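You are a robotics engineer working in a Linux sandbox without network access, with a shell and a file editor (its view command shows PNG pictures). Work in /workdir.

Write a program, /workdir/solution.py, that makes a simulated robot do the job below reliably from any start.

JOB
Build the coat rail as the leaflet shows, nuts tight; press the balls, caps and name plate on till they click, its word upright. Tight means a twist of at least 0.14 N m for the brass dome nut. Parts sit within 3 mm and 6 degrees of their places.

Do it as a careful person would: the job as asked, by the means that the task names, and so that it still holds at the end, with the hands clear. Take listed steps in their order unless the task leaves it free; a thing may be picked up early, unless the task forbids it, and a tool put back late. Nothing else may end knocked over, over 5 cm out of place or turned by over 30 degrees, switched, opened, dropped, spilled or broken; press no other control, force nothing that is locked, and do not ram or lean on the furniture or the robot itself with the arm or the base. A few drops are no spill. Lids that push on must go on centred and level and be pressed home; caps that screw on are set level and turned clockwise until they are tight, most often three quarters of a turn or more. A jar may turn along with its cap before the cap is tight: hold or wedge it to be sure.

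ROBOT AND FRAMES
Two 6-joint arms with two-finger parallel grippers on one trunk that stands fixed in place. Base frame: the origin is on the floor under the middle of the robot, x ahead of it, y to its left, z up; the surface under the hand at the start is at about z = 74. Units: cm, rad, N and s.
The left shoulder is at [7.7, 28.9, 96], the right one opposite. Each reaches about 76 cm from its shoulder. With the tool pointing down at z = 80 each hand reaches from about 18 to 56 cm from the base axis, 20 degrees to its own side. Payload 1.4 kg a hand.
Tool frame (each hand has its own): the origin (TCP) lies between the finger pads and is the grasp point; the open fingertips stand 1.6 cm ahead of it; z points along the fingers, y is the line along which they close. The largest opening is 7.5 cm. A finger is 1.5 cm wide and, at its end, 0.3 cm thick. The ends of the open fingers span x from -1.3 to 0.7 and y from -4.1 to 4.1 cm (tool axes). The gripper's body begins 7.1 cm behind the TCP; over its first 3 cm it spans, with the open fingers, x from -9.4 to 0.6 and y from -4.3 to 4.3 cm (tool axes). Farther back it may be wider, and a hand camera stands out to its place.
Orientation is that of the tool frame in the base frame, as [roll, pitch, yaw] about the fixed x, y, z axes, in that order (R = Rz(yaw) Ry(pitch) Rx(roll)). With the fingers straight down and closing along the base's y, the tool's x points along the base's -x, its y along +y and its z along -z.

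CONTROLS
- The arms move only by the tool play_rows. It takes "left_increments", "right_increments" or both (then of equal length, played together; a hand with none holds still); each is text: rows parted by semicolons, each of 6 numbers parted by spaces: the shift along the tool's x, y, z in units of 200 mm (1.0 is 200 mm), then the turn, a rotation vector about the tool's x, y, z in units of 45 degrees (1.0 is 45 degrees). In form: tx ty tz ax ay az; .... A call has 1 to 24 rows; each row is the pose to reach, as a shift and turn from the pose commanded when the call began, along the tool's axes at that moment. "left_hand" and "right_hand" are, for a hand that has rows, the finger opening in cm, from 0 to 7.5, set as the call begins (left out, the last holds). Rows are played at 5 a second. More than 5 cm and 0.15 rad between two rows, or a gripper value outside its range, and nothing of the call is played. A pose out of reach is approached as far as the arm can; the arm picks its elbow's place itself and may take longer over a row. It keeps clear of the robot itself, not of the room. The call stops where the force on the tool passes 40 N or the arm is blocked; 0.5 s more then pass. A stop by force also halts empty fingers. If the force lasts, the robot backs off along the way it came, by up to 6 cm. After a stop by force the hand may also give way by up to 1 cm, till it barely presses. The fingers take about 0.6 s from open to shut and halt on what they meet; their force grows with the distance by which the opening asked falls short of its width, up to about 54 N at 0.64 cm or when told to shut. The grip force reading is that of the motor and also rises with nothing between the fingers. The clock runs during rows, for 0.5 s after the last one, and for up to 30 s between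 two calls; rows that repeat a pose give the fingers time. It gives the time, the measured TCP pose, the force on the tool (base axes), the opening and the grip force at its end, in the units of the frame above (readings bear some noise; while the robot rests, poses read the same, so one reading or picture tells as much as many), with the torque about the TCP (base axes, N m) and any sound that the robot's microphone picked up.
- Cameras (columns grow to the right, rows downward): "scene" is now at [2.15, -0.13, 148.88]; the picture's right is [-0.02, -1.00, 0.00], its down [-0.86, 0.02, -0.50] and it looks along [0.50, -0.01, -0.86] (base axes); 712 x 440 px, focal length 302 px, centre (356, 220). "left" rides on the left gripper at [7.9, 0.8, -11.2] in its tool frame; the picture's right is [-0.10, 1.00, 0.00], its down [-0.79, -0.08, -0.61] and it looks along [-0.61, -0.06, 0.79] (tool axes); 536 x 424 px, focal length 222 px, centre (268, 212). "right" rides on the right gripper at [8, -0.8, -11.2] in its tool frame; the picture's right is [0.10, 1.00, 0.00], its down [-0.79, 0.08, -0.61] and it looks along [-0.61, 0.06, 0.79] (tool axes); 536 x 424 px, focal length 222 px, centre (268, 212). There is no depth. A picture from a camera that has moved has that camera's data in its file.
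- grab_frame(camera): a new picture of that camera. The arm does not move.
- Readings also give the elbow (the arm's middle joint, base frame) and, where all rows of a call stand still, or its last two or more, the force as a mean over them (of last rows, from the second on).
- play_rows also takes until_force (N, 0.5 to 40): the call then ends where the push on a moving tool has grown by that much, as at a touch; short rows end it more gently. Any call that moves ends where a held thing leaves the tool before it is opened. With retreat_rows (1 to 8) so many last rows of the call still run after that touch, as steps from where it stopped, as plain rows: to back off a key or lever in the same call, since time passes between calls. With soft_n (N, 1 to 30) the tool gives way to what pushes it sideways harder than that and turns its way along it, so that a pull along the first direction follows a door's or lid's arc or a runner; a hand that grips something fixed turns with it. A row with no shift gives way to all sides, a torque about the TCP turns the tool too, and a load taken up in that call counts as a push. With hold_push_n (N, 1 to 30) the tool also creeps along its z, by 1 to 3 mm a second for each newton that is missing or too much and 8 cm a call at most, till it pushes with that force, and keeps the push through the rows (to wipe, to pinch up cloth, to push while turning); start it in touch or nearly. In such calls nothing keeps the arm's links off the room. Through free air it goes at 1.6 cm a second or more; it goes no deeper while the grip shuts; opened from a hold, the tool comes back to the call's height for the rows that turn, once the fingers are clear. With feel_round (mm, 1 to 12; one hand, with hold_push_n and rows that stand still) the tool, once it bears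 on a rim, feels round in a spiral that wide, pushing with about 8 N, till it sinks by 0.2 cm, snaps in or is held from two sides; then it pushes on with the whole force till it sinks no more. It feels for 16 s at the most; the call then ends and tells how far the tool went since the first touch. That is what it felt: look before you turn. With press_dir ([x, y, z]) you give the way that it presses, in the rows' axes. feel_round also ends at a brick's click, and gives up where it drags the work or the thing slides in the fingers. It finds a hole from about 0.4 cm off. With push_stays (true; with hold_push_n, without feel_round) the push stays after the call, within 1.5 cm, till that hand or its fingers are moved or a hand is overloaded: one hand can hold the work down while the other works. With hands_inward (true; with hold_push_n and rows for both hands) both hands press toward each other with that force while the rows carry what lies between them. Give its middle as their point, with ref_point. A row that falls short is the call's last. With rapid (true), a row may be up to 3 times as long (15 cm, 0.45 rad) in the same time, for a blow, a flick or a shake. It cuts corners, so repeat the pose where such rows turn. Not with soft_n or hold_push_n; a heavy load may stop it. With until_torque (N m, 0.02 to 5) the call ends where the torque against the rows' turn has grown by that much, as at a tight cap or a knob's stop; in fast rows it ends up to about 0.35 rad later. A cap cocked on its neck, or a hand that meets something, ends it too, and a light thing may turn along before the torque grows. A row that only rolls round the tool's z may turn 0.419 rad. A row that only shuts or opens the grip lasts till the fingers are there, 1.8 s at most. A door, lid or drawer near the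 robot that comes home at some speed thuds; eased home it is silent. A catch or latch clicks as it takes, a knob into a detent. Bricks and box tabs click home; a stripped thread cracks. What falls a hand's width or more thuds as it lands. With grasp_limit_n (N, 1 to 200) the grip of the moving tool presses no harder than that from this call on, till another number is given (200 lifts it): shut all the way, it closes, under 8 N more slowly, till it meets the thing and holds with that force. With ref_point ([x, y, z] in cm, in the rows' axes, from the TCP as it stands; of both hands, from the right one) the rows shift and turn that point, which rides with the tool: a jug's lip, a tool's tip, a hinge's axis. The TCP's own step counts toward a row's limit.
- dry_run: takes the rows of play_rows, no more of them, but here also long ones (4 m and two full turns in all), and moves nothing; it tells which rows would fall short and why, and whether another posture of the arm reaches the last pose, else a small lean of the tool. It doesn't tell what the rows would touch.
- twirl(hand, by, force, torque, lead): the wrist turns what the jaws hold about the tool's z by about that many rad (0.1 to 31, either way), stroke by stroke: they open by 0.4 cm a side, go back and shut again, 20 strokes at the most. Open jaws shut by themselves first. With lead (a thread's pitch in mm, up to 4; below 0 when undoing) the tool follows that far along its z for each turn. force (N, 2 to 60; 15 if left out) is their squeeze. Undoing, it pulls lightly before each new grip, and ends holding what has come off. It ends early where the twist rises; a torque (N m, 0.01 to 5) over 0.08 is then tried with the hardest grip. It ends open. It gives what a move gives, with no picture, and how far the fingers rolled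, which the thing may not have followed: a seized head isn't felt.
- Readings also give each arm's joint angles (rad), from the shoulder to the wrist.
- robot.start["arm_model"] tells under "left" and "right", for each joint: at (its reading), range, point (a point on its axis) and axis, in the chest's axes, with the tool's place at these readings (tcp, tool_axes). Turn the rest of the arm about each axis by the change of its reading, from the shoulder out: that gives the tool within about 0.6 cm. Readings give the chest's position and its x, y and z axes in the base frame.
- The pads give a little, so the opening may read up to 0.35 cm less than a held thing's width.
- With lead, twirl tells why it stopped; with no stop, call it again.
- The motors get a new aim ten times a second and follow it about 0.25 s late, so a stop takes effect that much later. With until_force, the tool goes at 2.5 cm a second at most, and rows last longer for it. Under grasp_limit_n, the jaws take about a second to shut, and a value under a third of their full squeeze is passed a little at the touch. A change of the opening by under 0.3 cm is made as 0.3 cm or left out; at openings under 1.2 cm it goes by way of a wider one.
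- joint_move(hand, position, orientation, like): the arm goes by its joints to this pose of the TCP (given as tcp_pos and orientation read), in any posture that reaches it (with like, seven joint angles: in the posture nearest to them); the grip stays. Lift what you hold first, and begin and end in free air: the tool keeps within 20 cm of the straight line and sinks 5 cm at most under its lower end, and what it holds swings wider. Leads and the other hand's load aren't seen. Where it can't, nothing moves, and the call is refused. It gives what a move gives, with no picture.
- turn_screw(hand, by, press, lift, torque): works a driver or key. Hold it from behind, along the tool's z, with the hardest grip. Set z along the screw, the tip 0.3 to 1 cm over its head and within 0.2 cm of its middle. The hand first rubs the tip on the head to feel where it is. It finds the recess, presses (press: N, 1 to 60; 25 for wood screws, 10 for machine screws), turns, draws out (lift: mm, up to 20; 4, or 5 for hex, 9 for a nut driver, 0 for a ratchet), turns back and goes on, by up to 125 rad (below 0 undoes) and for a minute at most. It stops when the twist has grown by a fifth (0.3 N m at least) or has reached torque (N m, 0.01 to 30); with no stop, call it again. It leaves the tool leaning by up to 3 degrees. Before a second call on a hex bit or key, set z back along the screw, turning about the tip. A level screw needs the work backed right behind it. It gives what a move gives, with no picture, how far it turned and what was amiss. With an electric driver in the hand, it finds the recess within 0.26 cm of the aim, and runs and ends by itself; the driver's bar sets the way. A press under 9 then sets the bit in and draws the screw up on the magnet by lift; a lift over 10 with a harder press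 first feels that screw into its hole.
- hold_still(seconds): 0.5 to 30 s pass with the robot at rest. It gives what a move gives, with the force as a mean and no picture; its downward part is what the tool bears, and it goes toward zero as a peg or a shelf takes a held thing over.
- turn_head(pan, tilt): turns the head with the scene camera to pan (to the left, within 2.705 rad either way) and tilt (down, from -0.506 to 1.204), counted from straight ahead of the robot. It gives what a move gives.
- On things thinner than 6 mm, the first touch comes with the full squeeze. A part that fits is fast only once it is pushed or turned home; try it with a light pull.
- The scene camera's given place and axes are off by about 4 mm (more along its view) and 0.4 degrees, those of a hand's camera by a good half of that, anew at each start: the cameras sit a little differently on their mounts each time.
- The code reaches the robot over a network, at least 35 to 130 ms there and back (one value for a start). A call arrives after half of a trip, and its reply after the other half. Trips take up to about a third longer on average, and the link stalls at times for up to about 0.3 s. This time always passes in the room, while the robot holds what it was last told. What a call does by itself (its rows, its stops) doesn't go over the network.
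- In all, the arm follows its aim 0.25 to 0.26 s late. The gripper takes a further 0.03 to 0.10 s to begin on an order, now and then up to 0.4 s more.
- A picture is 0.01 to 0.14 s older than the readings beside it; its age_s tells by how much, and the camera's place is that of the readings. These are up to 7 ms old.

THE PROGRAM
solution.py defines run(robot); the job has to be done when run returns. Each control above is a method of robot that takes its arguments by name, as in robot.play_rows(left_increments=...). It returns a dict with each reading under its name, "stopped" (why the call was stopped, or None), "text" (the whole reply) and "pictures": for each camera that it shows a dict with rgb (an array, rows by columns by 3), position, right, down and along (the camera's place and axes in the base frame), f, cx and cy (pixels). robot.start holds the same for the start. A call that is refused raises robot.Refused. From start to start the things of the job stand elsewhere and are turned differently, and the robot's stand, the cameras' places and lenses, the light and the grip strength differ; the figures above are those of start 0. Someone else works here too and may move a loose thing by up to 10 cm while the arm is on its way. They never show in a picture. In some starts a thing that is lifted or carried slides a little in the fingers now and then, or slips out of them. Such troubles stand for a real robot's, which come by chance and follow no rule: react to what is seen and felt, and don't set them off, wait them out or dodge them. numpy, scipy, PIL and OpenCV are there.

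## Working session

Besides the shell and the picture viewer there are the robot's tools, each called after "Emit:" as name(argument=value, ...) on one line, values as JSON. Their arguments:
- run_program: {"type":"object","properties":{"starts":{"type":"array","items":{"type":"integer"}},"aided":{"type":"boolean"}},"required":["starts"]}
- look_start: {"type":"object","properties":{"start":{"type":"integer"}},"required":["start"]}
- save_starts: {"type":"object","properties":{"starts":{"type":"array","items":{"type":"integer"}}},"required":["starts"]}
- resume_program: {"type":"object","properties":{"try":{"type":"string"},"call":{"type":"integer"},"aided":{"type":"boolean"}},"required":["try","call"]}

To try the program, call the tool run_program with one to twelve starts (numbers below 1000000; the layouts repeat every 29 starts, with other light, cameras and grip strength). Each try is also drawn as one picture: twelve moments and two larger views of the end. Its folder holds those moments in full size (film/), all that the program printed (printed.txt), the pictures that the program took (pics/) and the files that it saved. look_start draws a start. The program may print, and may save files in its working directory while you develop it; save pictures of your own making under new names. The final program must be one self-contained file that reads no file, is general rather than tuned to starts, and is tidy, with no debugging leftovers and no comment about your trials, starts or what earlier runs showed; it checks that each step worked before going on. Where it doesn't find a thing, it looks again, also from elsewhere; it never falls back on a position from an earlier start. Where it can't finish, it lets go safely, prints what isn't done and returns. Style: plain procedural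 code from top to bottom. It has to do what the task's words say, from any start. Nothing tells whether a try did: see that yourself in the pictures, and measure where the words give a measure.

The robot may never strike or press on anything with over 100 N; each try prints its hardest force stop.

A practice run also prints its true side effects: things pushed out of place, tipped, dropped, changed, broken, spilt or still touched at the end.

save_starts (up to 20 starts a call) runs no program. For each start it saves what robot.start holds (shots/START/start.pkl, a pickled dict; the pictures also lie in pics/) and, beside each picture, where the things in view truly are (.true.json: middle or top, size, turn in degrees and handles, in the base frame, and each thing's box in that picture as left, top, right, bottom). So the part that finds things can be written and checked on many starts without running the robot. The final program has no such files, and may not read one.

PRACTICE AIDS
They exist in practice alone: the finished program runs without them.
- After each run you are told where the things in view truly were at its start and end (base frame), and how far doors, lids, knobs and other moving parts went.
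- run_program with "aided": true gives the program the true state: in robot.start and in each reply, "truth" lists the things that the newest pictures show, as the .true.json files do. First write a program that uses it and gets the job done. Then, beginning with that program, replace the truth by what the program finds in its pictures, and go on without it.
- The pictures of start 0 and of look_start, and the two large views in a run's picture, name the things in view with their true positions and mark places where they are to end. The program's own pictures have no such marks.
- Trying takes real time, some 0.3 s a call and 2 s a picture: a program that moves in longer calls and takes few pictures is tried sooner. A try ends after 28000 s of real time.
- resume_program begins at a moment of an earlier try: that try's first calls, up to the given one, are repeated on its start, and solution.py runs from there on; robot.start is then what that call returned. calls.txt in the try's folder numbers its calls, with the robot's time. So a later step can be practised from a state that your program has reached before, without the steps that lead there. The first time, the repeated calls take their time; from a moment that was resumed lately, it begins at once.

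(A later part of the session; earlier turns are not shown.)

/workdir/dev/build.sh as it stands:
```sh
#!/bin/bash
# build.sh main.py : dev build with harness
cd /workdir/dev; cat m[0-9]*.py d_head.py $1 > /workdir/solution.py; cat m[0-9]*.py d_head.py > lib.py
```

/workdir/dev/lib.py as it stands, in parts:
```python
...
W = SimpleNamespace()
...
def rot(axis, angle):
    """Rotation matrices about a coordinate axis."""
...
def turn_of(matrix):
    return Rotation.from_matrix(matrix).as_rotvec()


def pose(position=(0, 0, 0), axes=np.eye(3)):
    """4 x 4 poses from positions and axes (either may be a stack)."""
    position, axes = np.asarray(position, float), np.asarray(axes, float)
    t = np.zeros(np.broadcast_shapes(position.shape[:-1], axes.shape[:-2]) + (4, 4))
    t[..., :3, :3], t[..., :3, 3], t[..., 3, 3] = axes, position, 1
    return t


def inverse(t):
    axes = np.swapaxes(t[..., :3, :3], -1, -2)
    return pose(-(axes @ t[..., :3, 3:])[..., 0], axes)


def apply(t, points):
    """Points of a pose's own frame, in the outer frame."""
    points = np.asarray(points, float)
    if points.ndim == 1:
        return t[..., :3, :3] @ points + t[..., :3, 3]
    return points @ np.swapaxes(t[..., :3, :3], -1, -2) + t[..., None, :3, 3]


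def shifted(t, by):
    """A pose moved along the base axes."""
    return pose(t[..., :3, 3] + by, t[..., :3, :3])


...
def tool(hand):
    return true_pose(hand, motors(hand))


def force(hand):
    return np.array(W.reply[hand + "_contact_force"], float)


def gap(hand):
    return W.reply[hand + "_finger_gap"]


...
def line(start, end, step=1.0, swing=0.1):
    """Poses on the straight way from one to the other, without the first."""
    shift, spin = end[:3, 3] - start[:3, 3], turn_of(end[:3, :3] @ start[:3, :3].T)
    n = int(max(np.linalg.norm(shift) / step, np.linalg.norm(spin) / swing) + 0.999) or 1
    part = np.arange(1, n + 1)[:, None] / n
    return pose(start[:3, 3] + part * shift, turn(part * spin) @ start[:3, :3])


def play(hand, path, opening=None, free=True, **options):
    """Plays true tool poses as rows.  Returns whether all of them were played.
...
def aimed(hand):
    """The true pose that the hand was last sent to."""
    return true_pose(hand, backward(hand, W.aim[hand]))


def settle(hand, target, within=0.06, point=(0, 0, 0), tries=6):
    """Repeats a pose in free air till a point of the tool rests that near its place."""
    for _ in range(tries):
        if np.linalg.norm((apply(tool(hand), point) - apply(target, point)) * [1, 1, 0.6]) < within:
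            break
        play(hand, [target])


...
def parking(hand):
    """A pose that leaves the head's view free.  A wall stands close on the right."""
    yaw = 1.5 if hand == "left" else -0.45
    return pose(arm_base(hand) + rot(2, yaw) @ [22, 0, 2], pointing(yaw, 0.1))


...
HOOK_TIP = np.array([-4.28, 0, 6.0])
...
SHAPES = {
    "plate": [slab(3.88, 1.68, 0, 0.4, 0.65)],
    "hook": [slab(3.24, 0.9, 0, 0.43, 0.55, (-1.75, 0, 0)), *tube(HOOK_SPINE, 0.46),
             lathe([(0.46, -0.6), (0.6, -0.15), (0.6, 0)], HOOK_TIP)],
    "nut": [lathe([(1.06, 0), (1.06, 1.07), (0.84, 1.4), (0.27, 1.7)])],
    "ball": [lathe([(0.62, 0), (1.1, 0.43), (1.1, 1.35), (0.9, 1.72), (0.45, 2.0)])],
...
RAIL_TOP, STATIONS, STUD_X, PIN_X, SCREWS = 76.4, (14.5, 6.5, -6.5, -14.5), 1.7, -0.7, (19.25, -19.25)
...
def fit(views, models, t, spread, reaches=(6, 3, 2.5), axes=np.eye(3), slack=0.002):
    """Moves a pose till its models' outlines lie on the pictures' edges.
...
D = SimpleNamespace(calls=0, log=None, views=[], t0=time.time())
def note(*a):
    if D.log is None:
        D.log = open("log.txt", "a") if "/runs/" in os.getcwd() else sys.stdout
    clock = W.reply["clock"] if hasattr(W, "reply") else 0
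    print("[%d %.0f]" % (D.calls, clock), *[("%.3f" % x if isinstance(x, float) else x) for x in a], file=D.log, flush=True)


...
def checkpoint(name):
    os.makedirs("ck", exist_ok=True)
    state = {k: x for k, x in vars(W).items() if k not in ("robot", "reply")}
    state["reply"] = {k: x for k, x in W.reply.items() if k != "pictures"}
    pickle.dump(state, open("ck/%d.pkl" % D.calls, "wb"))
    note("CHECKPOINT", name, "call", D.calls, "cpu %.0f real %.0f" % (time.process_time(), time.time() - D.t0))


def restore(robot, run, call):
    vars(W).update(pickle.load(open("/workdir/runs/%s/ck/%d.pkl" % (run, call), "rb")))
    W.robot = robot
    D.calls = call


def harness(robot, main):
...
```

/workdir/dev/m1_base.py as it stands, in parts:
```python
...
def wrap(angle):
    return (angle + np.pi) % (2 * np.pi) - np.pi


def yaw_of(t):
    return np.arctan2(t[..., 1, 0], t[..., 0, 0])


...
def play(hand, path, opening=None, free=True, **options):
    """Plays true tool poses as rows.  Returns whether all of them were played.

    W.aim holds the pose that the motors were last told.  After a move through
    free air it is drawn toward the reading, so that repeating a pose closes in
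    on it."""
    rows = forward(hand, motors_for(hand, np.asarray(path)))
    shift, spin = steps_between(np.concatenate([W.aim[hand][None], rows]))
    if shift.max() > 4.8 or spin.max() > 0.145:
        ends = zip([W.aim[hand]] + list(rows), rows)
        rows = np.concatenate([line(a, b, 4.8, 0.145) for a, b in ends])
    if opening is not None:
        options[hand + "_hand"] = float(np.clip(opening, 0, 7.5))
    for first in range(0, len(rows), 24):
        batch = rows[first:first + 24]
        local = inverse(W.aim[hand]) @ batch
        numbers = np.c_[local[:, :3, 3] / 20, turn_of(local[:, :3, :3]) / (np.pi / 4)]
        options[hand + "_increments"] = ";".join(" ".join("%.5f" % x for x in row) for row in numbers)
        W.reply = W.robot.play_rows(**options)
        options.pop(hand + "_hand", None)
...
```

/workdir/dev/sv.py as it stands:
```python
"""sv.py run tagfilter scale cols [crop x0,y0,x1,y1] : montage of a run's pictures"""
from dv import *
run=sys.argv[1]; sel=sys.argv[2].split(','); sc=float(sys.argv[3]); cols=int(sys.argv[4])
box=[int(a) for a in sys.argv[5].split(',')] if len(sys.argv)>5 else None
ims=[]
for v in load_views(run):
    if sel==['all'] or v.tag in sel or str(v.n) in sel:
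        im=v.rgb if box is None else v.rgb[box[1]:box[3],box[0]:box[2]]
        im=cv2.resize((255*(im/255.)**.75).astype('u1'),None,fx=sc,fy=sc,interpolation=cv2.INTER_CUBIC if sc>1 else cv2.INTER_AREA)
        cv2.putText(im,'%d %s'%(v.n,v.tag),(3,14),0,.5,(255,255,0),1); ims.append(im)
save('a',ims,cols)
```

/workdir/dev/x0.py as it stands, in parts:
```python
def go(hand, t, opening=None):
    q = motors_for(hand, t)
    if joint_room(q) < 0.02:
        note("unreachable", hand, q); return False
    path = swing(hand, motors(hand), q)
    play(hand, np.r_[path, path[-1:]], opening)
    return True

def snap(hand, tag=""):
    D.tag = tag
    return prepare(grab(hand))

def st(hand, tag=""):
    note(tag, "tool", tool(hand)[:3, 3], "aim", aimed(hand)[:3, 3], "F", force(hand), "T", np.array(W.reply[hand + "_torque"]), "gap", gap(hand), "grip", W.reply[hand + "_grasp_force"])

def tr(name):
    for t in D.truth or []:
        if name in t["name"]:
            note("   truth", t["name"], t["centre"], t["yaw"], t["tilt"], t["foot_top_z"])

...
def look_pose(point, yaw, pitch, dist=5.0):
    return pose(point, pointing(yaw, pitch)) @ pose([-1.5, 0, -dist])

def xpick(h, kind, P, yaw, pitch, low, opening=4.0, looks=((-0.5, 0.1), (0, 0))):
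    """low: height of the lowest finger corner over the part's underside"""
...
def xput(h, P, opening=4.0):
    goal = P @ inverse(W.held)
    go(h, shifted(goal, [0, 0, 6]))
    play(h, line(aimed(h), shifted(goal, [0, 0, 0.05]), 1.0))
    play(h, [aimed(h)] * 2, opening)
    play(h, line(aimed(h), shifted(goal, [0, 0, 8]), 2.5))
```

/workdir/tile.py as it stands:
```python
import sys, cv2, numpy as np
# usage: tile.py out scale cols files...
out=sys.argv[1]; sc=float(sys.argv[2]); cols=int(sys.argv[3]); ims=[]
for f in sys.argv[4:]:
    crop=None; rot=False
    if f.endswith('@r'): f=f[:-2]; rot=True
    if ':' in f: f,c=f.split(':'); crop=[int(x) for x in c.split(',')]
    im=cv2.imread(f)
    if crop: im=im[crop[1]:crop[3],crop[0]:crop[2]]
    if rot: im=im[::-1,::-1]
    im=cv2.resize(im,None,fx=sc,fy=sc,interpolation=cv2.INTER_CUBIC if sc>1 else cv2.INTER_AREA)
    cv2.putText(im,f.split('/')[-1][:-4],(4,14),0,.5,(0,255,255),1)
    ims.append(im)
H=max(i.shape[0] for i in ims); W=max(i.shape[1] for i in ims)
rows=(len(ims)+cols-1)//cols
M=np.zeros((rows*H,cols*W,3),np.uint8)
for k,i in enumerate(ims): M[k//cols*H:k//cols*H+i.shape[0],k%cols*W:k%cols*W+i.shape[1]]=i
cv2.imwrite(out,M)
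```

View /workdir/v/a.png

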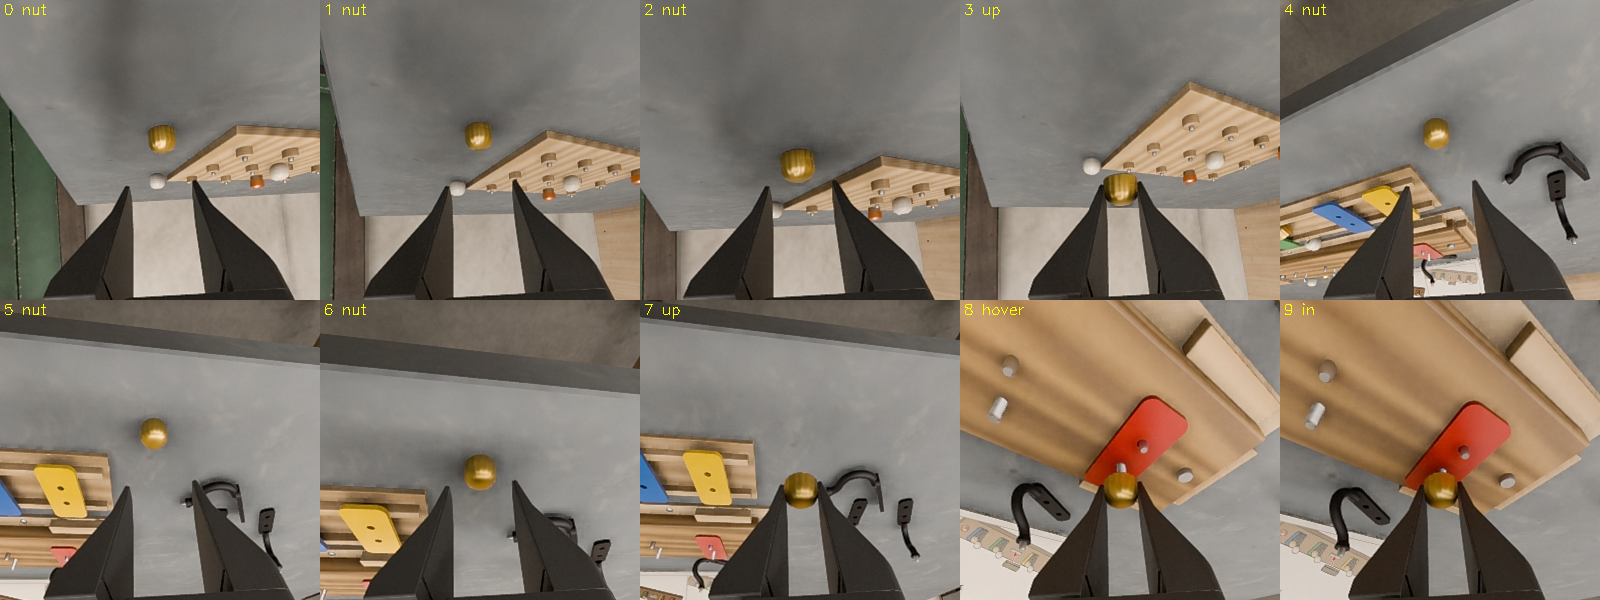

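```bash
cd /workdir; python3 tile.py v/a.png 2 3 runs/016_start0/film/03_131s.png:150,80,400,300 runs/016_start0/film/04_139s.png:150,80,400,300 runs/016_start0/film/05_147s.png:150,80,400,300;  sed -n '104,128p' runs/016_start0/calls.txt | tr '\n' ';'; echo; sed -n '104,128p' runs/015_start0/calls.txt | tr '\n' ';'; echo; sed -n '104,128p' runs/014_start0/calls.txt | tr '\n' ';'
```

```text
104 116.7 s grab_frame;105 117.9 s play_rows;106 120.5 s play_rows;107 120.5 s grab_frame;108 122.3 s play_rows;109 122.4 s grab_frame;110 124.0 s play_rows;111 124.2 s grab_frame;112 125.2 s play_rows;113 126.8 s play_rows;114 126.8 s grab_frame;115 128.0 s play_rows;116 128.8 s play_rows;117 129.6 s play_rows;118 130.4 s play_rows;119 131.1 s play_rows;120 131.9 s play_rows;121 132.7 s play_rows;122 133.4 s play_rows;123 134.8 s play_rows;124 134.9 s grab_frame;125 136.2 s play_rows;126 136.3 s grab_frame;127 139.3 s play_rows;128 140.9 s play_rows;
104 116.7 s grab_frame;105 117.9 s play_rows;106 120.5 s play_rows;107 120.5 s grab_frame;108 122.3 s play_rows;109 122.4 s grab_frame;110 124.0 s play_rows;111 124.2 s grab_frame;112 125.2 s play_rows;113 126.8 s play_rows;114 126.8 s grab_frame;115 128.0 s play_rows;116 128.8 s play_rows;117 129.6 s play_rows;118 130.4 s play_rows;119 131.1 s play_rows;120 131.9 s play_rows;121 132.7 s play_rows;122 133.4 s play_rows;123 134.8 s play_rows;124 134.9 s grab_frame;125 136.5 s play_rows;126 136.6 s grab_frame;127 139.6 s play_rows;128 141.1 s play_rows;
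104 116.7 s grab_frame;105 117.9 s play_rows;106 120.5 s play_rows;107 120.5 s grab_frame;108 122.3 s play_rows;109 122.4 s grab_frame;110 124.0 s play_rows;111 124.2 s grab_frame;112 125.2 s play_rows;113 126.8 s play_rows;114 126.8 s grab_frame;115 128.0 s play_rows;116 128.8 s play_rows;117 130.2 s play_rows;118 130.3 s grab_frame;119 131.6 s play_rows;120 131.6 s grab_frame;121 134.6 s play_rows;122 136.2 s play_rows;123 137.0 s play_rows;124 137.0 s grab_frame;125 137.8 s play_rows;126 138.6 s play_rows;127 139.4 s play_rows;128 140.1 s play_rows;
```

View /workdir/v/a.png

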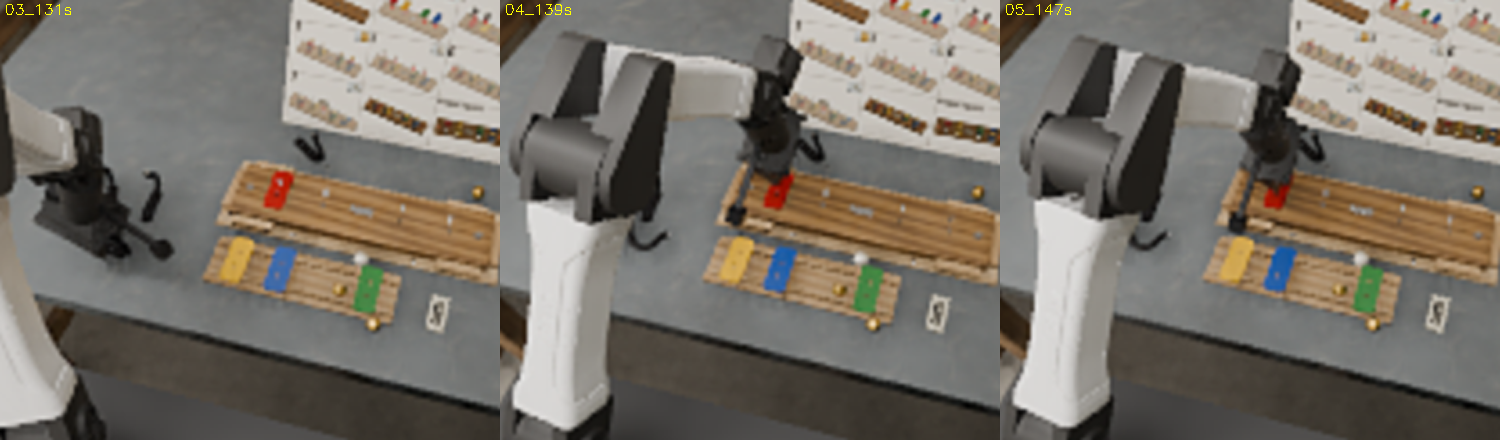

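```bash
cd /workdir
cp runs/015_start0/ck/143.pkl runs/015_start0/ck/142.pkl; cd dev; cat > x3.py <<'E'

def about(t, centre, angle):
    return pose(centre, rot(2, angle)) @ shifted(t, -centre)

def main(robot):
    restore(robot, "015_start0", 142)
    h = "left"
    snap(h, "first"); tr("hook")
    go(h, shifted(tool(h), [-8, 0, 3]))
    rel = xpick(h, "nut", pose([37.3, -23.3, 74]), -1.04, 0.75, 0.15, looks=((-0.2, 0.1), (0, 0)))
    xput(h, pose([42, 36, 74], rot(2, rel + 0.0)))
    rel = xpick(h, "nut", pose([42, 36, 74]), 0.0, 0.3, 0.25)
    W.rel = rel
    goal = W.rail @ pose([STUD_X, 14.5, 0.83], rot(2, rel + 0.7)) @ inverse(W.held)
    go(h, shifted(tool(h), [0, 0, 4]))
    go(h, shifted(goal, [0, 0, 8]))
    play(h, line(aimed(h), shifted(goal, [0, 0, 1.2]), 1.5))
    settle(h, shifted(goal, [0, 0, 1.2]))
    st(h, "hover")
    v = snap(h, "hover")
    W.goal = goal
    checkpoint("hover")
    for z in np.arange(0.8, -0.3, -0.2):
        play(h, [shifted(goal, [0, 0, z])], free=False)
        st(h, "z %.2f" % z)
        if force(h)[2] > 5:
            break
    snap(h, "in"); tr("nut")
    checkpoint("on")
    c = apply(W.rail, [STUD_X, 14.5, 0])
    for k in range(8):
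        t0 = aimed(h)
        for part in range(3):
            play(h, [about(t0, c, -a) for a in np.arange(1, 5) * 0.12 + part * 0.48], free=False)
            st(h, "stroke %d" % k)
        snap(h, "s%d" % k); note([(t["centre"], t["yaw"], t["tilt"]) for t in D.truth if "nut" in t["name"] and t["centre"][2] > 77])
        z = tool(h)[2, 3]
        t0 = shifted(t0, [0, 0, z - t0[2, 3]])
        play(h, [about(t0, c, -1.44)] * 2, 3.2)
        play(h, [about(t0, c, -a) for a in np.linspace(1.44, 0, 11)[1:]] + [t0])
        play(h, [t0] * 2, 0, free=False)
        play(h, [shifted(t0, [0, 0, -0.25])], free=False)
        st(h, "again")

def run(robot):
    harness(robot, main)
E
./build.sh "x0.py x3.py"
```

```text
(no output)
```

Emit:
resume_program(try="015_start0", call=142, aided=true)

```text
start 0: the program ran to its end; ended at 272 s after 102 calls; force stops 0; side effects: cr nut1 is still touched; picture: runs/017_start0/film.png
truly, at the start (base frame, cm): red back plate middle [40.7, 13.0, 75.7], turned -90.0 degrees; swan neck hook middle [48.6, 45.2, 77.3], turned 95.0 degrees; yellow back plate middle [40.7, 26.9, 75.7], turned -90.0 degrees; swan neck hook middle [66.1, 22.2, 77.3], turned -37.0 degrees; green back plate middle [40.7, 5.9, 75.7], turned -90.0 degrees; swan neck hook middle [47.9, 52.4, 77.3], turned 115.0 degrees; blue back plate middle [40.7, 19.9, 75.7], turned -90.0 degrees; swan neck hook middle [38.1, 47.3, 77.3], turned -8.0 degrees; brass dome nut middle [35.5, 3.9, 75.1], turned 83.0 degrees; white ball middle [55.3, -29.9, 75.9], turned 141.0 degrees; brass dome nut middle [38.0, -23.7, 74.9], turned -32.0 degrees; white ball middle [41.4, -37.6, 75.0], turned -2.0 degrees; brass dome nut middle [64.5, -8.5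, 74.9], turned -35.0 degrees; white ball middle [45.9, 8.2, 75.1], turned -93.0 degrees; brass dome nut middle [40.3, 9.9, 75.6], turned 142.0 degrees; white ball middle [67.4, -16.5, 75.0], turned -115.0 degrees
truly, at the end (base frame, cm): red back plate middle [54.6, 24.5, 76.8], turned -89.0 degrees; yellow back plate middle [40.7, 26.9, 75.7], turned -90.0 degrees; swan neck hook middle [66.1, 22.2, 77.3], turned -37.0 degrees; green back plate middle [40.7, 5.9, 75.7], turned -90.0 degrees; blue back plate middle [40.7, 19.9, 75.7], turned -90.0 degrees; swan neck hook middle [53.1, 24.6, 80.3], turned -90.0 degrees; brass dome nut middle [35.5, 3.9, 75.1], turned 83.0 degrees; white ball middle [55.3, -29.9, 75.9], turned 141.0 degrees; brass dome nut middle [55.8, 24.5, 78.8], turned 141.0 degrees; white ball middle [41.4, -37.6, 75.0], turned -2.0 degrees; brass dome nut middle [64.5, -8.5, 74.9], turned -35.0 degrees; white ball middle [45.9, 8.2, 75.1], turned -93.0 degrees; brass dome nut middle [39.4, 10.1, 75.7], turned 157.0 degrees; white ball middle [67.4, -16.5, 75.0], turned -115.0 degrees; copper cover cap middle [57.3, -36.3, 76.3], turned -92.0 degrees; copper cover cap middle [63.2, -25.3, 76.3], turned -92.0 degrees
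```

```bash
cd /workdir; cut -c1-200 runs/017_start0/log.txt | sed 's/aim \[[^]]*\]//' | grep -v "truth brass"; cd dev; python3 sv.py 017_start0 first,hover,in,s0,s3,s7 1 6 130,0,400,300
```

```text
[143 153]    truth swan neck hook [48.6, 45.2, 77.3] 95.000 0 [73.9, 80.7]
[143 153]    truth swan neck hook [66.1, 22.2, 77.3] -37.000 0 [73.9, 80.7]
[143 153]    truth swan neck hook [53.1, 24.4, 80.3] -90.000 0 [76.9, 83.7]
[148 159] nut [ 37.272 -23.38   74.033] [-0. -0. -0.] [0.653 0.637]
[150 161] nut [ 37.085 -23.3    74.029] [-0.    -0.    -0.001] [0.611]
[151 162] settled tool [ 36.746 -22.675  75.847]  F [-0.8  0.9  1.1] T [0.05 0.02 0.  ] gap 3.980 grip 0.000
[152 163] shut tool [ 36.728 -22.696  75.895]  F [ 1.8 -1.5  1.5] T [ 0.02  0.04 -0.03] gap 2.110 grip 53.900
[154 165] held [ 0.757 -0.004  1.843] [0.626 0.015 1.912] [ 0. -0.  0.] [0.532]
[162 177] nut [41.787 35.961 73.95 ] [-0. -0. -0.] [0.646 0.632]
[164 179] nut [41.772 35.91  73.946] [-0.    -0.     0.001] [0.601]
[168 182] settled tool [41.35  35.889 75.858]  F [ 2.2  0.6 -0.4] T [0.   0.02 0.  ] gap 3.980 grip 0.000
[169 184] shut tool [41.49  35.957 75.912]  F [-0.8  0.7 -0.4] T [ 0.   -0.01  0.01] gap 2.110 grip 53.700
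[171 185] held [ 0.314 -0.056  1.961] [0.083 0.013 2.029] [0. 0. 0.] [0.608]
[174 190] hover tool [54.639 24.494 80.361]  F [-3.5  0.9 -0.2] T [0.   0.   0.02] gap 2.110 grip 54.200
[175 190] CHECKPOINT hover call 175 cpu 1 real 66
[176 191] z 0.80 tool [54.672 24.524 79.96 ]  F [-1.3  0.6  0. ] T [ 0.03 -0.01  0.  ] gap 2.110 grip 54.200
[177 192] z 0.60 tool [54.69  24.514 79.802]  F [0.  0.  2.3] T [-0.01  0.01  0.01] gap 2.110 grip 54.400
[178 193] z 0.40 tool [54.691 24.446 79.821]  F [ 0.7 -0.3  3.4] T [0.03 0.01 0.  ] gap 2.110 grip 54.200
[179 194] z 0.20 tool [54.649 24.476 79.722]  F [ 0.8 -1.   9.2] T [0.04 0.07 0.02] gap 2.110 grip 54.400
[180 194] CHECKPOINT on call 180 cpu 1 real 71
[181 195] stroke 0 tool [54.451 24.76  79.757]  F [ 1.1 -0.2  9.1] T [0.04 0.03 0.04] gap 2.110 grip 53.700
[182 196] stroke 0 tool [54.465 25.085 79.626]  F [-0.1  1.6  6.6] T [-0.18  0.06  0.05] gap 2.070 grip 54.000
[183 198] stroke 0 tool [54.628 25.299 79.661]  F [1.9 1.2 5.9] T [-0.19  0.2   0.03] gap 2.070 grip 54.400
[184 198] [([55.8, 24.5, 78.9], -8.0, 0)]
[188 203] again tool [54.716 24.535 79.556]  F [ 2.4 -1.3  5.3] T [ 0.17  0.23 -0.04] gap 2.070 grip 54.200
[189 205] stroke 1 tool [54.597 24.711 79.536]  F [-2.4  1.4  2.1] T [-0.21 -0.18  0.04] gap 2.030 grip 54.300
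[190 206] stroke 1 tool [54.603 25.006 79.515]  F [-2.3 -0.6  1.3] T [-0.14 -0.15  0.04] gap 2.030 grip 54.000
[191 208] stroke 1 tool [54.707 25.172 79.562]  F [0.4 0.4 1.2] T [-0.23  0.23  0.03] gap 2.030 grip 53.700
[192 208] [([55.9, 24.5, 78.9], -88.0, 0)]
[196 213] again tool [54.676 24.555 79.548]  F [-0.1  0.4  4.9] T [0.02 0.01 0.06] gap 2.070 grip 54.500
[197 215] stroke 2 tool [54.566 24.798 79.537]  F [ 2.  -0.1  4.7] T [-0.04  0.1   0.05] gap 2.070 grip 53.800
[198 216] stroke 2 tool [54.593 24.948 79.51 ]  F [1.2 1.1 5.3] T [-0.24  0.12  0.06] gap 2.070 grip 53.500
[199 218] stroke 2 tool [54.697 25.163 79.54 ]  F [3.8 1.1 3.2] T [-0.18  0.36  0.02] gap 2.070 grip 54.400
[200 218] [([55.8, 24.5, 78.9], -171.0, 0)]
[204 223] again tool [54.616 24.535 79.475]  F [ 2.  -0.3  4.7] T [0.07 0.02 0.06] gap 2.110 grip 53.500
[205 224] stroke 3 tool [54.426 24.71  79.463]  F [-2.3  0.4  1.7] T [-0.3  -0.1   0.03] gap 2.110 grip 53.800
[206 226] stroke 3 tool [54.452 25.026 79.442]  F [-2.3  1.1  3.3] T [-0.17  0.1   0.05] gap 2.110 grip 54.200
[207 227] stroke 3 tool [54.616 25.232 79.447]  F [-1.8  1.6  0.8] T [-0.18  0.12  0.07] gap 2.110 grip 54.500
[208 227] [([55.8, 24.5, 78.9], 108.0, 0)]
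[212 233] again tool [54.554 24.447 79.391]  F [ 2.7 -0.4  6.4] T [ 0.05  0.14 -0.02] gap 2.070 grip 53.900
[213 234] stroke 4 tool [54.455 24.78  79.384]  F [0.  0.6 5.1] T [-0.19 -0.08  0.03] gap 2.070 grip 54.500
[214 236] stroke 4 tool [54.482 25.007 79.397]  F [1.  1.  4.2] T [-0.13  0.01  0.08] gap 2.070 grip 54.000
[215 237] stroke 4 tool [54.575 25.261 79.369]  F [-2.4  0.8  1.3] T [-0.25  0.07  0.03] gap 2.070 grip 54.100
[216 237] [([55.8, 24.5, 78.8], 27.0, 0)]
[220 242] again tool [54.623 24.545 79.321]  F [-0.8  1.3  4.2] T [-0.01  0.    0.02] gap 2.070 grip 54.600
[221 244] stroke 5 tool [54.494 24.711 79.303]  F [0.9 2.3 7.1] T [-0.16 -0.02  0.03] gap 2.070 grip 54.100
[222 245] stroke 5 tool [54.52  24.997 79.32 ]  F [1.6 0.  6.2] T [-0.05  0.18 -0.01] gap 2.070 grip 54.400
[223 247] stroke 5 tool [54.604 25.164 79.315]  F [-1.5  2.   2.4] T [-0.31  0.26  0.07] gap 2.070 grip 53.700
[224 247] [([55.8, 24.5, 78.8], -55.0, 0)]
[228 252] again tool [54.563 24.515 79.296]  F [ 1.9 -0.9  5.8] T [-0.05 -0.01  0.  ] gap 2.110 grip 54.000
[229 254] stroke 6 tool [54.404 24.74  79.307]  F [ 2.  -0.6  5.8] T [-0.22  0.03  0.04] gap 2.070 grip 53.200
[230 255] stroke 6 tool [54.38  25.007 79.249]  F [-3.7  1.1  1.6] T [-0.14 -0.07  0.05] gap 2.070 grip 53.400
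[231 256] stroke 6 tool [54.543 25.309 79.259]  F [0.1 1.  2.4] T [-0.18  0.31  0.04] gap 2.070 grip 53.500
[232 256] [([55.8, 24.5, 78.8], -137.0, 0)]
[236 262] again tool [54.513 24.408 79.17 ]  F [-3.1 -0.2  1.8] T [-0.1  -0.22 -0.05] gap 2.110 grip 53.500
[237 263] stroke 7 tool [54.363 24.701 79.21 ]  F [1.6 1.1 4.7] T [-0.29 -0.05  0.01] gap 2.110 grip 54.000
[238 265] stroke 7 tool [54.339 24.959 79.199]  F [1.3 1.9 5.1] T [-0.41  0.1   0.01] gap 2.110 grip 54.200
[239 266] stroke 7 tool [54.502 25.282 79.182]  F [-1.3  1.2  1.2] T [-0.11  0.22  0.03] gap 2.110 grip 53.900
[240 266] [([55.8, 24.5, 78.8], 142.0, 0)]
[244 272] again tool [54.519 24.427 78.984]  F [-0.8 -0.5  2.6] T [0.   0.16 0.01] gap 2.070 grip 54.000
[244 272] END cpu 1 real 172
```

View /workdir/v/a.png

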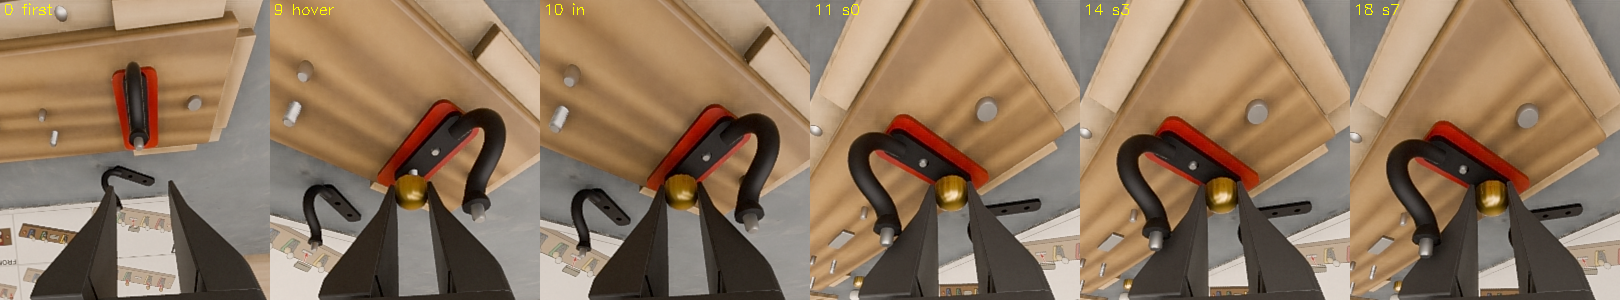

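```bash
cd /workdir
cd dev; cat >> x0.py <<'E'

def about(t, centre, angle):
    return pose(centre, rot(2, angle)) @ shifted(t, -centre)
E
python3 - <<'E'
s=open('m1_base.py').read()
s=s.replace("""    if shift.max() > 4.8 or spin.max() > 0.145:
        ends = zip([W.aim[hand]] + list(rows), rows)
        rows = np.concatenate([line(a, b, 4.8, 0.145) for a, b in ends])
""","""    most = 0.44 if options.get("rapid") else 0.145
    if shift.max() > 4.8 or spin.max() > most:
        ends = zip([W.aim[hand]] + list(rows), rows)
        rows = np.concatenate([line(a, b, 4.8, most) for a, b in ends])
""")
open('m1_base.py','w').write(s)
E
cat > x4.py <<'E'

def main(robot):
    restore(robot, "017_start0", 180)
    h = "left"
    c = apply(W.rail, [STUD_X, 14.5, 0])
    t0 = aimed(h)
    play(h, [about(t0, c, -a) for a in np.linspace(0, 1.5, 12)[1:]], free=False)
    st(h, "first")
    t0 = shifted(t0, [0, 0, tool(h)[2, 3] - t0[2, 3]])
    t0 = about(t0, c, 0.15)
    span = 1.7
    for k in range(40):
        play(h, [aimed(h)] * 1 + [about(t0, c, -a) for a in np.linspace(span, 0, 6)[1:]], 3.2, rapid=True, free=False)
        ok = play(h, [t0] * 3 + [about(t0, c, -a) for a in np.linspace(0, span, 8)[1:]], 0, rapid=True, free=False, until_torque=0.14)
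        st(h, "stroke %d" % k)
        if k % 3 == 0 or not ok:
            snap(h, "s%d" % k); note([(t["centre"], t["yaw"], t["tilt"]) for t in D.truth if "nut" in t["name"] and t["centre"][2] > 77], wrap(yaw_of(tool(h)) - yaw_of(t0)))
        t0 = shifted(t0, [0, 0, -0.08 * span / 6.28])
        if not ok and k > 20:
            break
    checkpoint("seated")
    t0 = aimed(h)
    for a in np.arange(1, 8) * 0.05:
        play(h, [about(t0, c, -a)], free=False)
        st(h, "tighten %.2f %.3f" % (a, wrap(yaw_of(tool(h)) - yaw_of(t0))))

def run(robot):
    harness(robot, main)
E
./build.sh "x0.py x4.py"
```

```text
(no output)
```

Emit:
resume_program(try="017_start0", call=180, aided=true)

```text
start 0: the program ran to its end; ended at 325 s after 60 calls; force stops 0; side effects: cr nut1 is still touched; picture: runs/018_start0/film.png
truly, at the start (base frame, cm): red back plate middle [40.7, 13.0, 75.7], turned -90.0 degrees; swan neck hook middle [48.6, 45.2, 77.3], turned 95.0 degrees; yellow back plate middle [40.7, 26.9, 75.7], turned -90.0 degrees; swan neck hook middle [66.1, 22.2, 77.3], turned -37.0 degrees; green back plate middle [40.7, 5.9, 75.7], turned -90.0 degrees; swan neck hook middle [47.9, 52.4, 77.3], turned 115.0 degrees; blue back plate middle [40.7, 19.9, 75.7], turned -90.0 degrees; swan neck hook middle [38.1, 47.3, 77.3], turned -8.0 degrees; brass dome nut middle [35.5, 3.9, 75.1], turned 83.0 degrees; white ball middle [55.3, -29.9, 75.9], turned 141.0 degrees; brass dome nut middle [38.0, -23.7, 74.9], turned -32.0 degrees; white ball middle [41.4, -37.6, 75.0], turned -2.0 degrees; brass dome nut middle [64.5, -8.5, 74.9], turned -35.0 degrees; white ball middle [45.9, 8.2, 75.1], turned -93.0 degrees; brass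 dome nut middle [40.3, 9.9, 75.6], turned 142.0 degrees; white ball middle [67.4, -16.5, 75.0], turned -115.0 degrees
truly, at the end (base frame, cm): red back plate middle [54.6, 24.5, 76.8], turned -88.0 degrees; yellow back plate middle [40.7, 26.9, 75.7], turned -90.0 degrees; swan neck hook middle [66.1, 22.2, 77.3], turned -37.0 degrees; green back plate middle [40.7, 5.9, 75.7], turned -90.0 degrees; blue back plate middle [40.7, 19.9, 75.7], turned -90.0 degrees; swan neck hook middle [43.0, 43.0, 74.8], turned 118.0 degrees; brass dome nut middle [35.5, 3.9, 75.1], turned 83.0 degrees; white ball middle [55.3, -29.9, 75.9], turned 141.0 degrees; brass dome nut middle [55.8, 24.5, 78.3], turned 23.0 degrees; white ball middle [41.4, -37.6, 75.0], turned -2.0 degrees; brass dome nut middle [64.5, -8.5, 74.9], turned -35.0 degrees; white ball middle [45.9, 8.2, 75.1], turned -93.0 degrees; brass dome nut middle [39.4, 10.1, 75.7], turned 157.0 degrees; white ball middle [67.4, -16.5, 75.0], turned -115.0 degrees; copper cover cap middle [57.3, -36.3, 76.3], turned -92.0 degrees; copper cover cap middle [63.2, -25.3, 76.3], turned -92.0 degrees
```

```bash
cd /workdir; cut -c1-260 runs/018_start0/log.txt | sed 's/aim \[[^]]*\]//; s/grip .*//' | grep -v "truth brass"
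```

```text
[181 196] first tool [54.538 25.272 79.35 ]  F [0.7 0.8 9.6] T [-0.23  0.24  0.03] gap 2.070 
[183 202] stroke 0 tool [54.494 25.341 78.899]  F [1.1 0.9 0.8] T [-0.22  0.3   0.05] gap 2.070 
[184 202] [([55.8, 24.5, 78.9], -126.0, 0)] -1.690
[186 206] stroke 1 tool [54.585 25.292 78.891]  F [-4.4  0.6  0.7] T [-0.1  -0.09  0.04] gap 2.110 
[188 212] stroke 2 tool [54.531 25.322 78.681]  F [-0.1  1.1  0.3] T [-0.3   0.25  0.02] gap 2.110 
[190 217] stroke 3 tool [54.562 25.301 78.756]  F [-0.5  0.9 -0.6] T [-0.25  0.31  0.06] gap 2.070 
[191 217] [([55.7, 24.5, 78.8], -56.0, 0)] -1.691
[193 223] stroke 4 tool [54.572 25.312 78.805]  F [1.4 1.  0.6] T [-0.27  0.35  0.02] gap 2.070 
[195 228] stroke 5 tool [54.533 25.313 78.779]  F [-1.2  1.3 -2.7] T [-0.22  0.17  0.05] gap 2.070 
[197 234] stroke 6 tool [54.51  25.333 78.574]  F [-2.   1.2 -0.5] T [-0.06 -0.07  0.06] gap 2.110 
[198 234] [([55.8, 24.5, 78.7], 17.0, 0)] -1.692
[200 240] stroke 7 tool [54.45  25.401 78.594]  F [ 1.6  1.  -0.1] T [-0.26  0.23  0.03] gap 2.110 
[202 246] stroke 8 tool [54.55  25.412 78.614]  F [-1.5  0.7 -0.5] T [-0.01 -0.02  0.03] gap 2.070 
[204 251] stroke 9 tool [54.519 25.313 78.504]  F [-3.5  0.8  0.2] T [-0.11 -0.06  0.03] gap 2.070 
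[205 251] [([55.8, 24.5, 78.7], 85.0, 0)] -1.694
[207 256] stroke 10 tool [54.579 25.283 78.539]  F [-0.8  1.8  0.6] T [-0.29  0.21  0.03] gap 2.070 
[209 262] stroke 11 tool [54.459 25.353 78.503]  F [-0.6  2.3 -2.2] T [-0.27  0.19  0.04] gap 2.110 
[211 267] stroke 12 tool [54.478 25.362 78.446]  F [-2.2  0.9 -0.3] T [-0.22  0.23  0.04] gap 2.110 
[212 267] [([55.7, 24.5, 78.6], 157.0, 0)] -1.694
[214 273] stroke 13 tool [54.558 25.294 78.45 ]  F [-2.7  0.4 -0.9] T [-0.18  0.01  0.05] gap 2.070 
[216 279] stroke 14 tool [54.548 25.362 78.471]  F [-0.9  1.1  0.2] T [-0.06 -0.02  0.04] gap 2.070 
[218 281]    >> play_rows {'rapid': True, 'until_torque': 0.14, 'left_hand': 0.0} ['stopped in row 10 (left hand): the torque grew by the amount asked; the commanded pose is now the measured one']
[218 285] stroke 15 tool [54.419 25.35  78.399]  F [0.3 1.2 0.3] T [ 0.01 -0.11 -0.03] gap 2.110 
[219 285] [([55.8, 24.5, 78.5], -123.0, 0)] -1.536
[221 290] stroke 16 tool [54.655 25.241 78.982]  F [-1.9  1.1 -0.2] T [-0.25  0.15  0.02] gap 2.070 
[223 296] stroke 17 tool [54.552 25.31  78.787]  F [-2.4  0.5  0. ] T [-0.24  0.14  0.03] gap 2.110 
[225 302] stroke 18 tool [54.675 25.241 78.99 ]  F [ 2.2 -0.1  0.4] T [-0.16  0.11  0.09] gap 2.110 
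[226 302] [([55.8, 24.5, 78.4], -51.0, 0)] -1.691
[228 307] stroke 19 tool [54.585 25.25  78.95 ]  F [ 0.4  0.4 -0.1] T [-0.23  0.33  0.04] gap 2.070 
[230 314] stroke 20 tool [54.543 25.291 78.807]  F [-2.4  0.3 -0.5] T [-0.12 -0.02  0.01] gap 2.070 
[232 316]    >> play_rows {'rapid': True, 'until_torque': 0.14, 'left_hand': 0.0} ['stopped in row 10 (left hand): the torque grew by the amount asked; the commanded pose is now the measured one']
[232 319] stroke 21 tool [54.631 25.095 78.945]  F [ 2.3 -0.1  3.5] T [ 0.    0.1  -0.16] gap 2.070 
[233 319] [([55.8, 24.5, 78.3], 34.0, 0)] -1.443
[233 319] CHECKPOINT seated call 233 cpu 1 real 197
[234 320] tighten 0.05 -0.021 tool [54.651 25.182 78.886]  F [-1.8  0.1  0.2] T [-0.01 -0.06  0.11] gap 2.070 
[235 321] tighten 0.10 -0.062 tool [54.664 25.133 78.907]  F [-0.6 -0.1 -0.4] T [-0.05 -0.01  0.19] gap 2.070 
[236 321] tighten 0.15 -0.114 tool [54.676 25.172 78.899]  F [-1.6  0.3  0.8] T [-0.08  0.04  0.17] gap 2.070 
[237 322] tighten 0.20 -0.167 tool [54.719 25.133 78.9  ]  F [-5.1  0.9  1.3] T [-0.11 -0.02  0.16] gap 2.070 
[238 323] tighten 0.25 -0.210 tool [54.732 25.171 78.922]  F [-0.7 -0.1 -0.3] T [-0.08  0.04  0.18] gap 2.070 
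[239 324] tighten 0.30 -0.257 tool [54.755 25.142 78.945]  F [1.9 0.3 1.1] T [-0.1   0.09  0.23] gap 2.070 
[240 325] tighten 0.35 -0.302 tool [54.778 25.133 78.929]  F [0.1 0.  0. ] T [-0.05  0.04  0.28] gap 2.030 
[240 325] END cpu 1 real 207
```

```bash
cd /workdir
cd dev; cat > x5.py <<'E'

def press(h, goal, deepest, name, limit=36):
    play(h, line(aimed(h), shifted(goal, [0, 0, 1.4]), 1.5))
    settle(h, shifted(goal, [0, 0, 1.4]))
    snap(h, "hover"); note("goal", goal[:3, 3])
    for z in np.arange(1.0, deepest, -0.3):
        ok = play(h, [shifted(goal, [0, 0, z])], free=False)
        st(h, "z %.2f" % z)
        if force(h)[2] > limit or "click" in W.reply["text"] or not ok:
            break
    snap(h, "in")
    play(h, [tool(h)], free=False)
    play(h, [aimed(h)] * 2, gap(h) + 1.5, free=False)
    play(h, line(aimed(h), shifted(goal, [0, 0, 6]), 2))
    snap(h, "after"); note([(t["centre"], t["yaw"], t["tilt"]) for t in D.truth if name in t["name"]])

def main(robot):
    restore(robot, "018_start0", 240)
    h = "left"
    c = apply(W.rail, [STUD_X, 14.5, 0])
    play(h, [aimed(h)], 3.2, free=False)
    play(h, [about(aimed(h), c, 1.4)], free=False)
    play(h, [aimed(h)] * 3, 0, free=False)
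    t0 = aimed(h)
    for a in np.arange(1, 15) * 0.1:
        play(h, [about(t0, c, -a)], free=False)
        st(h, "tighten %.2f %.3f" % (a, wrap(yaw_of(tool(h)) - yaw_of(t0))))
        if round(a * 10) % 3 == 0:
            snap(h, "t"); note([(t["centre"], t["yaw"], t["tilt"]) for t in D.truth if "nut" in t["name"] and t["centre"][2] > 77])
    play(h, [aimed(h)], 3.2, free=False)
    go(h, shifted(tool(h), [0, 0, 9])); go(h, parking(h))
    h = "right"
    rel = xpick(h, "cap", pose([56.2, -35.56, 75.6]), -0.1, 0.35, 0.15)
    goal = W.rail @ pose([0, -19.25, 0], rot(2, rel + 0.4)) @ inverse(W.held)
    go(h, shifted(goal, [0, 0, 5]))
    press(h, goal, -3, "cap")
    P = pose([39.3, -4.68, 74], rot(2, np.radians(84)))
    rel = xpick(h, "name", P, np.radians(84), 0.2, 0.2, 7.2)
    go(h, shifted(tool(h), [0, 0, 1]))
    xput(h, pose([39.3, -12, 74], rot(2, rel + 0.0)), 7.2)
    rel = xpick(h, "name", pose([39.3, -12, 74], rot(2, rel + 0.0)), 0, 0.75, 0.15, 7.2, looks=((0.3, 0), (0, 0)))
    goal = W.rail @ inverse(W.held)
    go(h, shifted(goal, [0, 0, 5]))
    press(h, goal, -3, "name")
    rel = xpick(h, "ball", pose([40.9, -37.3, 74]), -0.2, 0.3, 0.3)
    xput(h, pose([38, -10, 74], rot(2, rel + 0.5)))
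    go(h, parking(h))
    h = "left"
    P = pose([44.74, 45.66, 74], rot(2, np.pi))
    vs = []
    for yaw, pitch in ((1.0, 0.5), (0.4, 0.1), (-0.3, 0.4)):
        go(h, look_pose(apply(P, [-2, 0, 5]), yaw, pitch, 9), 4.0)
        vs.append(snap(h, "hook"))
    P, q = fit(vs, [("hook", SHAPES["hook"])], P, [0.6, 0.6, 0.2, 0.005, 0.005, 0.15], (12, 6, 3, 2.5))
    note("hook", P[:3, 3], turn_of(P[:3, :3]), q)
    rel = xpick(h, "ball", pose([38, -10, 74]), -0.9, 0.3, 0.3)
    goal = pose(apply(P, HOOK_TIP), rot(2, rel + 0.3)) @ inverse(W.held)
    go(h, shifted(tool(h), [0, 0, 5]))
    go(h, shifted(goal, [0, 0, 5]))
    press(h, goal, -3, "ball")

def run(robot):
    harness(robot, main)
E
./build.sh "x0.py x5.py"
```

```text
(no output)
```

Emit:
resume_program(try="018_start0", call=240, aided=true)

```text
start 0: the program ran to its end; ended at 325 s after 0 calls; force stops 0; side effects: cr nut1 is still touched; picture: runs/019_start0/film.png
truly, at the start (base frame, cm): red back plate middle [40.7, 13.0, 75.7], turned -90.0 degrees; swan neck hook middle [48.6, 45.2, 77.3], turned 95.0 degrees; yellow back plate middle [40.7, 26.9, 75.7], turned -90.0 degrees; swan neck hook middle [66.1, 22.2, 77.3], turned -37.0 degrees; green back plate middle [40.7, 5.9, 75.7], turned -90.0 degrees; swan neck hook middle [47.9, 52.4, 77.3], turned 115.0 degrees; blue back plate middle [40.7, 19.9, 75.7], turned -90.0 degrees; swan neck hook middle [38.1, 47.3, 77.3], turned -8.0 degrees; brass dome nut middle [35.5, 3.9, 75.1], turned 83.0 degrees; white ball middle [55.3, -29.9, 75.9], turned 141.0 degrees; brass dome nut middle [38.0, -23.7, 74.9], turned -32.0 degrees; white ball middle [41.4, -37.6, 75.0], turned -2.0 degrees; brass dome nut middle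 [64.5, -8.5, 74.9], turned -35.0 degrees; white ball middle [45.9, 8.2, 75.1], turned -93.0 degrees; brass dome nut middle [40.3, 9.9, 75.6], turned 142.0 degrees; white ball middle [67.4, -16.5, 75.0], turned -115.0 degrees
truly, at the end (base frame, cm): red back plate middle [54.6, 24.5, 76.8], turned -88.0 degrees; swan neck hook middle [48.6, 45.2, 77.3], turned 95.0 degrees; yellow back plate middle [40.7, 26.9, 75.7], turned -90.0 degrees; swan neck hook middle [66.1, 22.2, 77.3], turned -37.0 degrees; green back plate middle [40.7, 5.9, 75.7], turned -90.0 degrees; swan neck hook middle [47.9, 52.4, 77.3], turned 115.0 degrees; blue back plate middle [40.7, 19.9, 75.7], turned -90.0 degrees; swan neck hook middle [43.0, 43.0, 74.8], turned 118.0 degrees; brass dome nut middle [35.5, 3.9, 75.1], turned 83.0 degrees; white ball middle [55.3, -29.9, 75.9], turned 141.0 degrees; brass dome nut middle [55.8, 24.5, 78.3], turned 23.0 degrees; white ball middle [41.4, -37.6, 75.0], turned -2.0 degrees; brass dome nut middle [64.5, -8.5, 74.9], turned -35.0 degrees; white ball middle [45.9, 8.2, 75.1], turned -93.0 degrees; brass dome nut middle [39.4, 10.1, 75.7], turned 157.0 degrees; white ball middle [67.4, -16.5, 75.0], turned -115.0 degrees
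CRASH ution.py", line 955, in restore
    vars(W).update(pickle.load(open("/workdir/runs/%s/ck/%d.pkl" % (run, call), "rb")))
                               ~~~~^^^^^^^^^^^^^^^^^^^^^^^^^^^^^^^^^^^^^^^^^^^^^^^^^^
FileNotFoundError: [Errno 2] No such file or directory: '/workdir/runs/018_start0/ck/240.pkl'
```

```bash
cd /workdir; cut -c1-260 runs/019_start0/log.txt | sed 's/aim \[[^]]*\]//; s/grip .*//' | grep -v "truth brass" | grep -v "settled\|shut"; cd dev; python3 sv.py 019_start0 hover,in,after 1 6 130,30,400,270
```

```text
[0 0] Traceback (most recent call last):
  File "solution.py", line 962, in harness
    main(_Proxy(robot))
    ~~~~^^^^^^^^^^^^^^^
  File "solution.py", line 1068, in main
    restore(robot, "018_start0", 240)
    ~~~~~~~^^^^^^^^^^^^^^^^^^^^^^^^^^
  File "solution.py", line 955, in restore
    vars(W).update(pickle.load(open("/workdir/runs/%s/ck/%d.pkl" % (run, call), "rb")))
                               ~~~~^^^^^^^^^^^^^^^^^^^^^^^^^^^^^^^^^^^^^^^^^^^^^^^^^^
FileNotFoundError: [Errno 2] No such file or directory: '/workdir/runs/018_start0/ck/240.pkl'

[0 0] END cpu 1 real 179Traceback (most recent call last):
  File "/workdir/dev/sv.py", line 11, in <module>
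    save('a',ims,cols)
    ~~~~^^^^^^^^^^^^^^
  File "/workdir/dev/dv.py", line 17, in save
    H=max(i.shape[0] for i in ims); Wd=max(i.shape[1] for i in ims); rows=(len(ims)+cols-1)//cols
ValueError: max() iterable argument is empty
```

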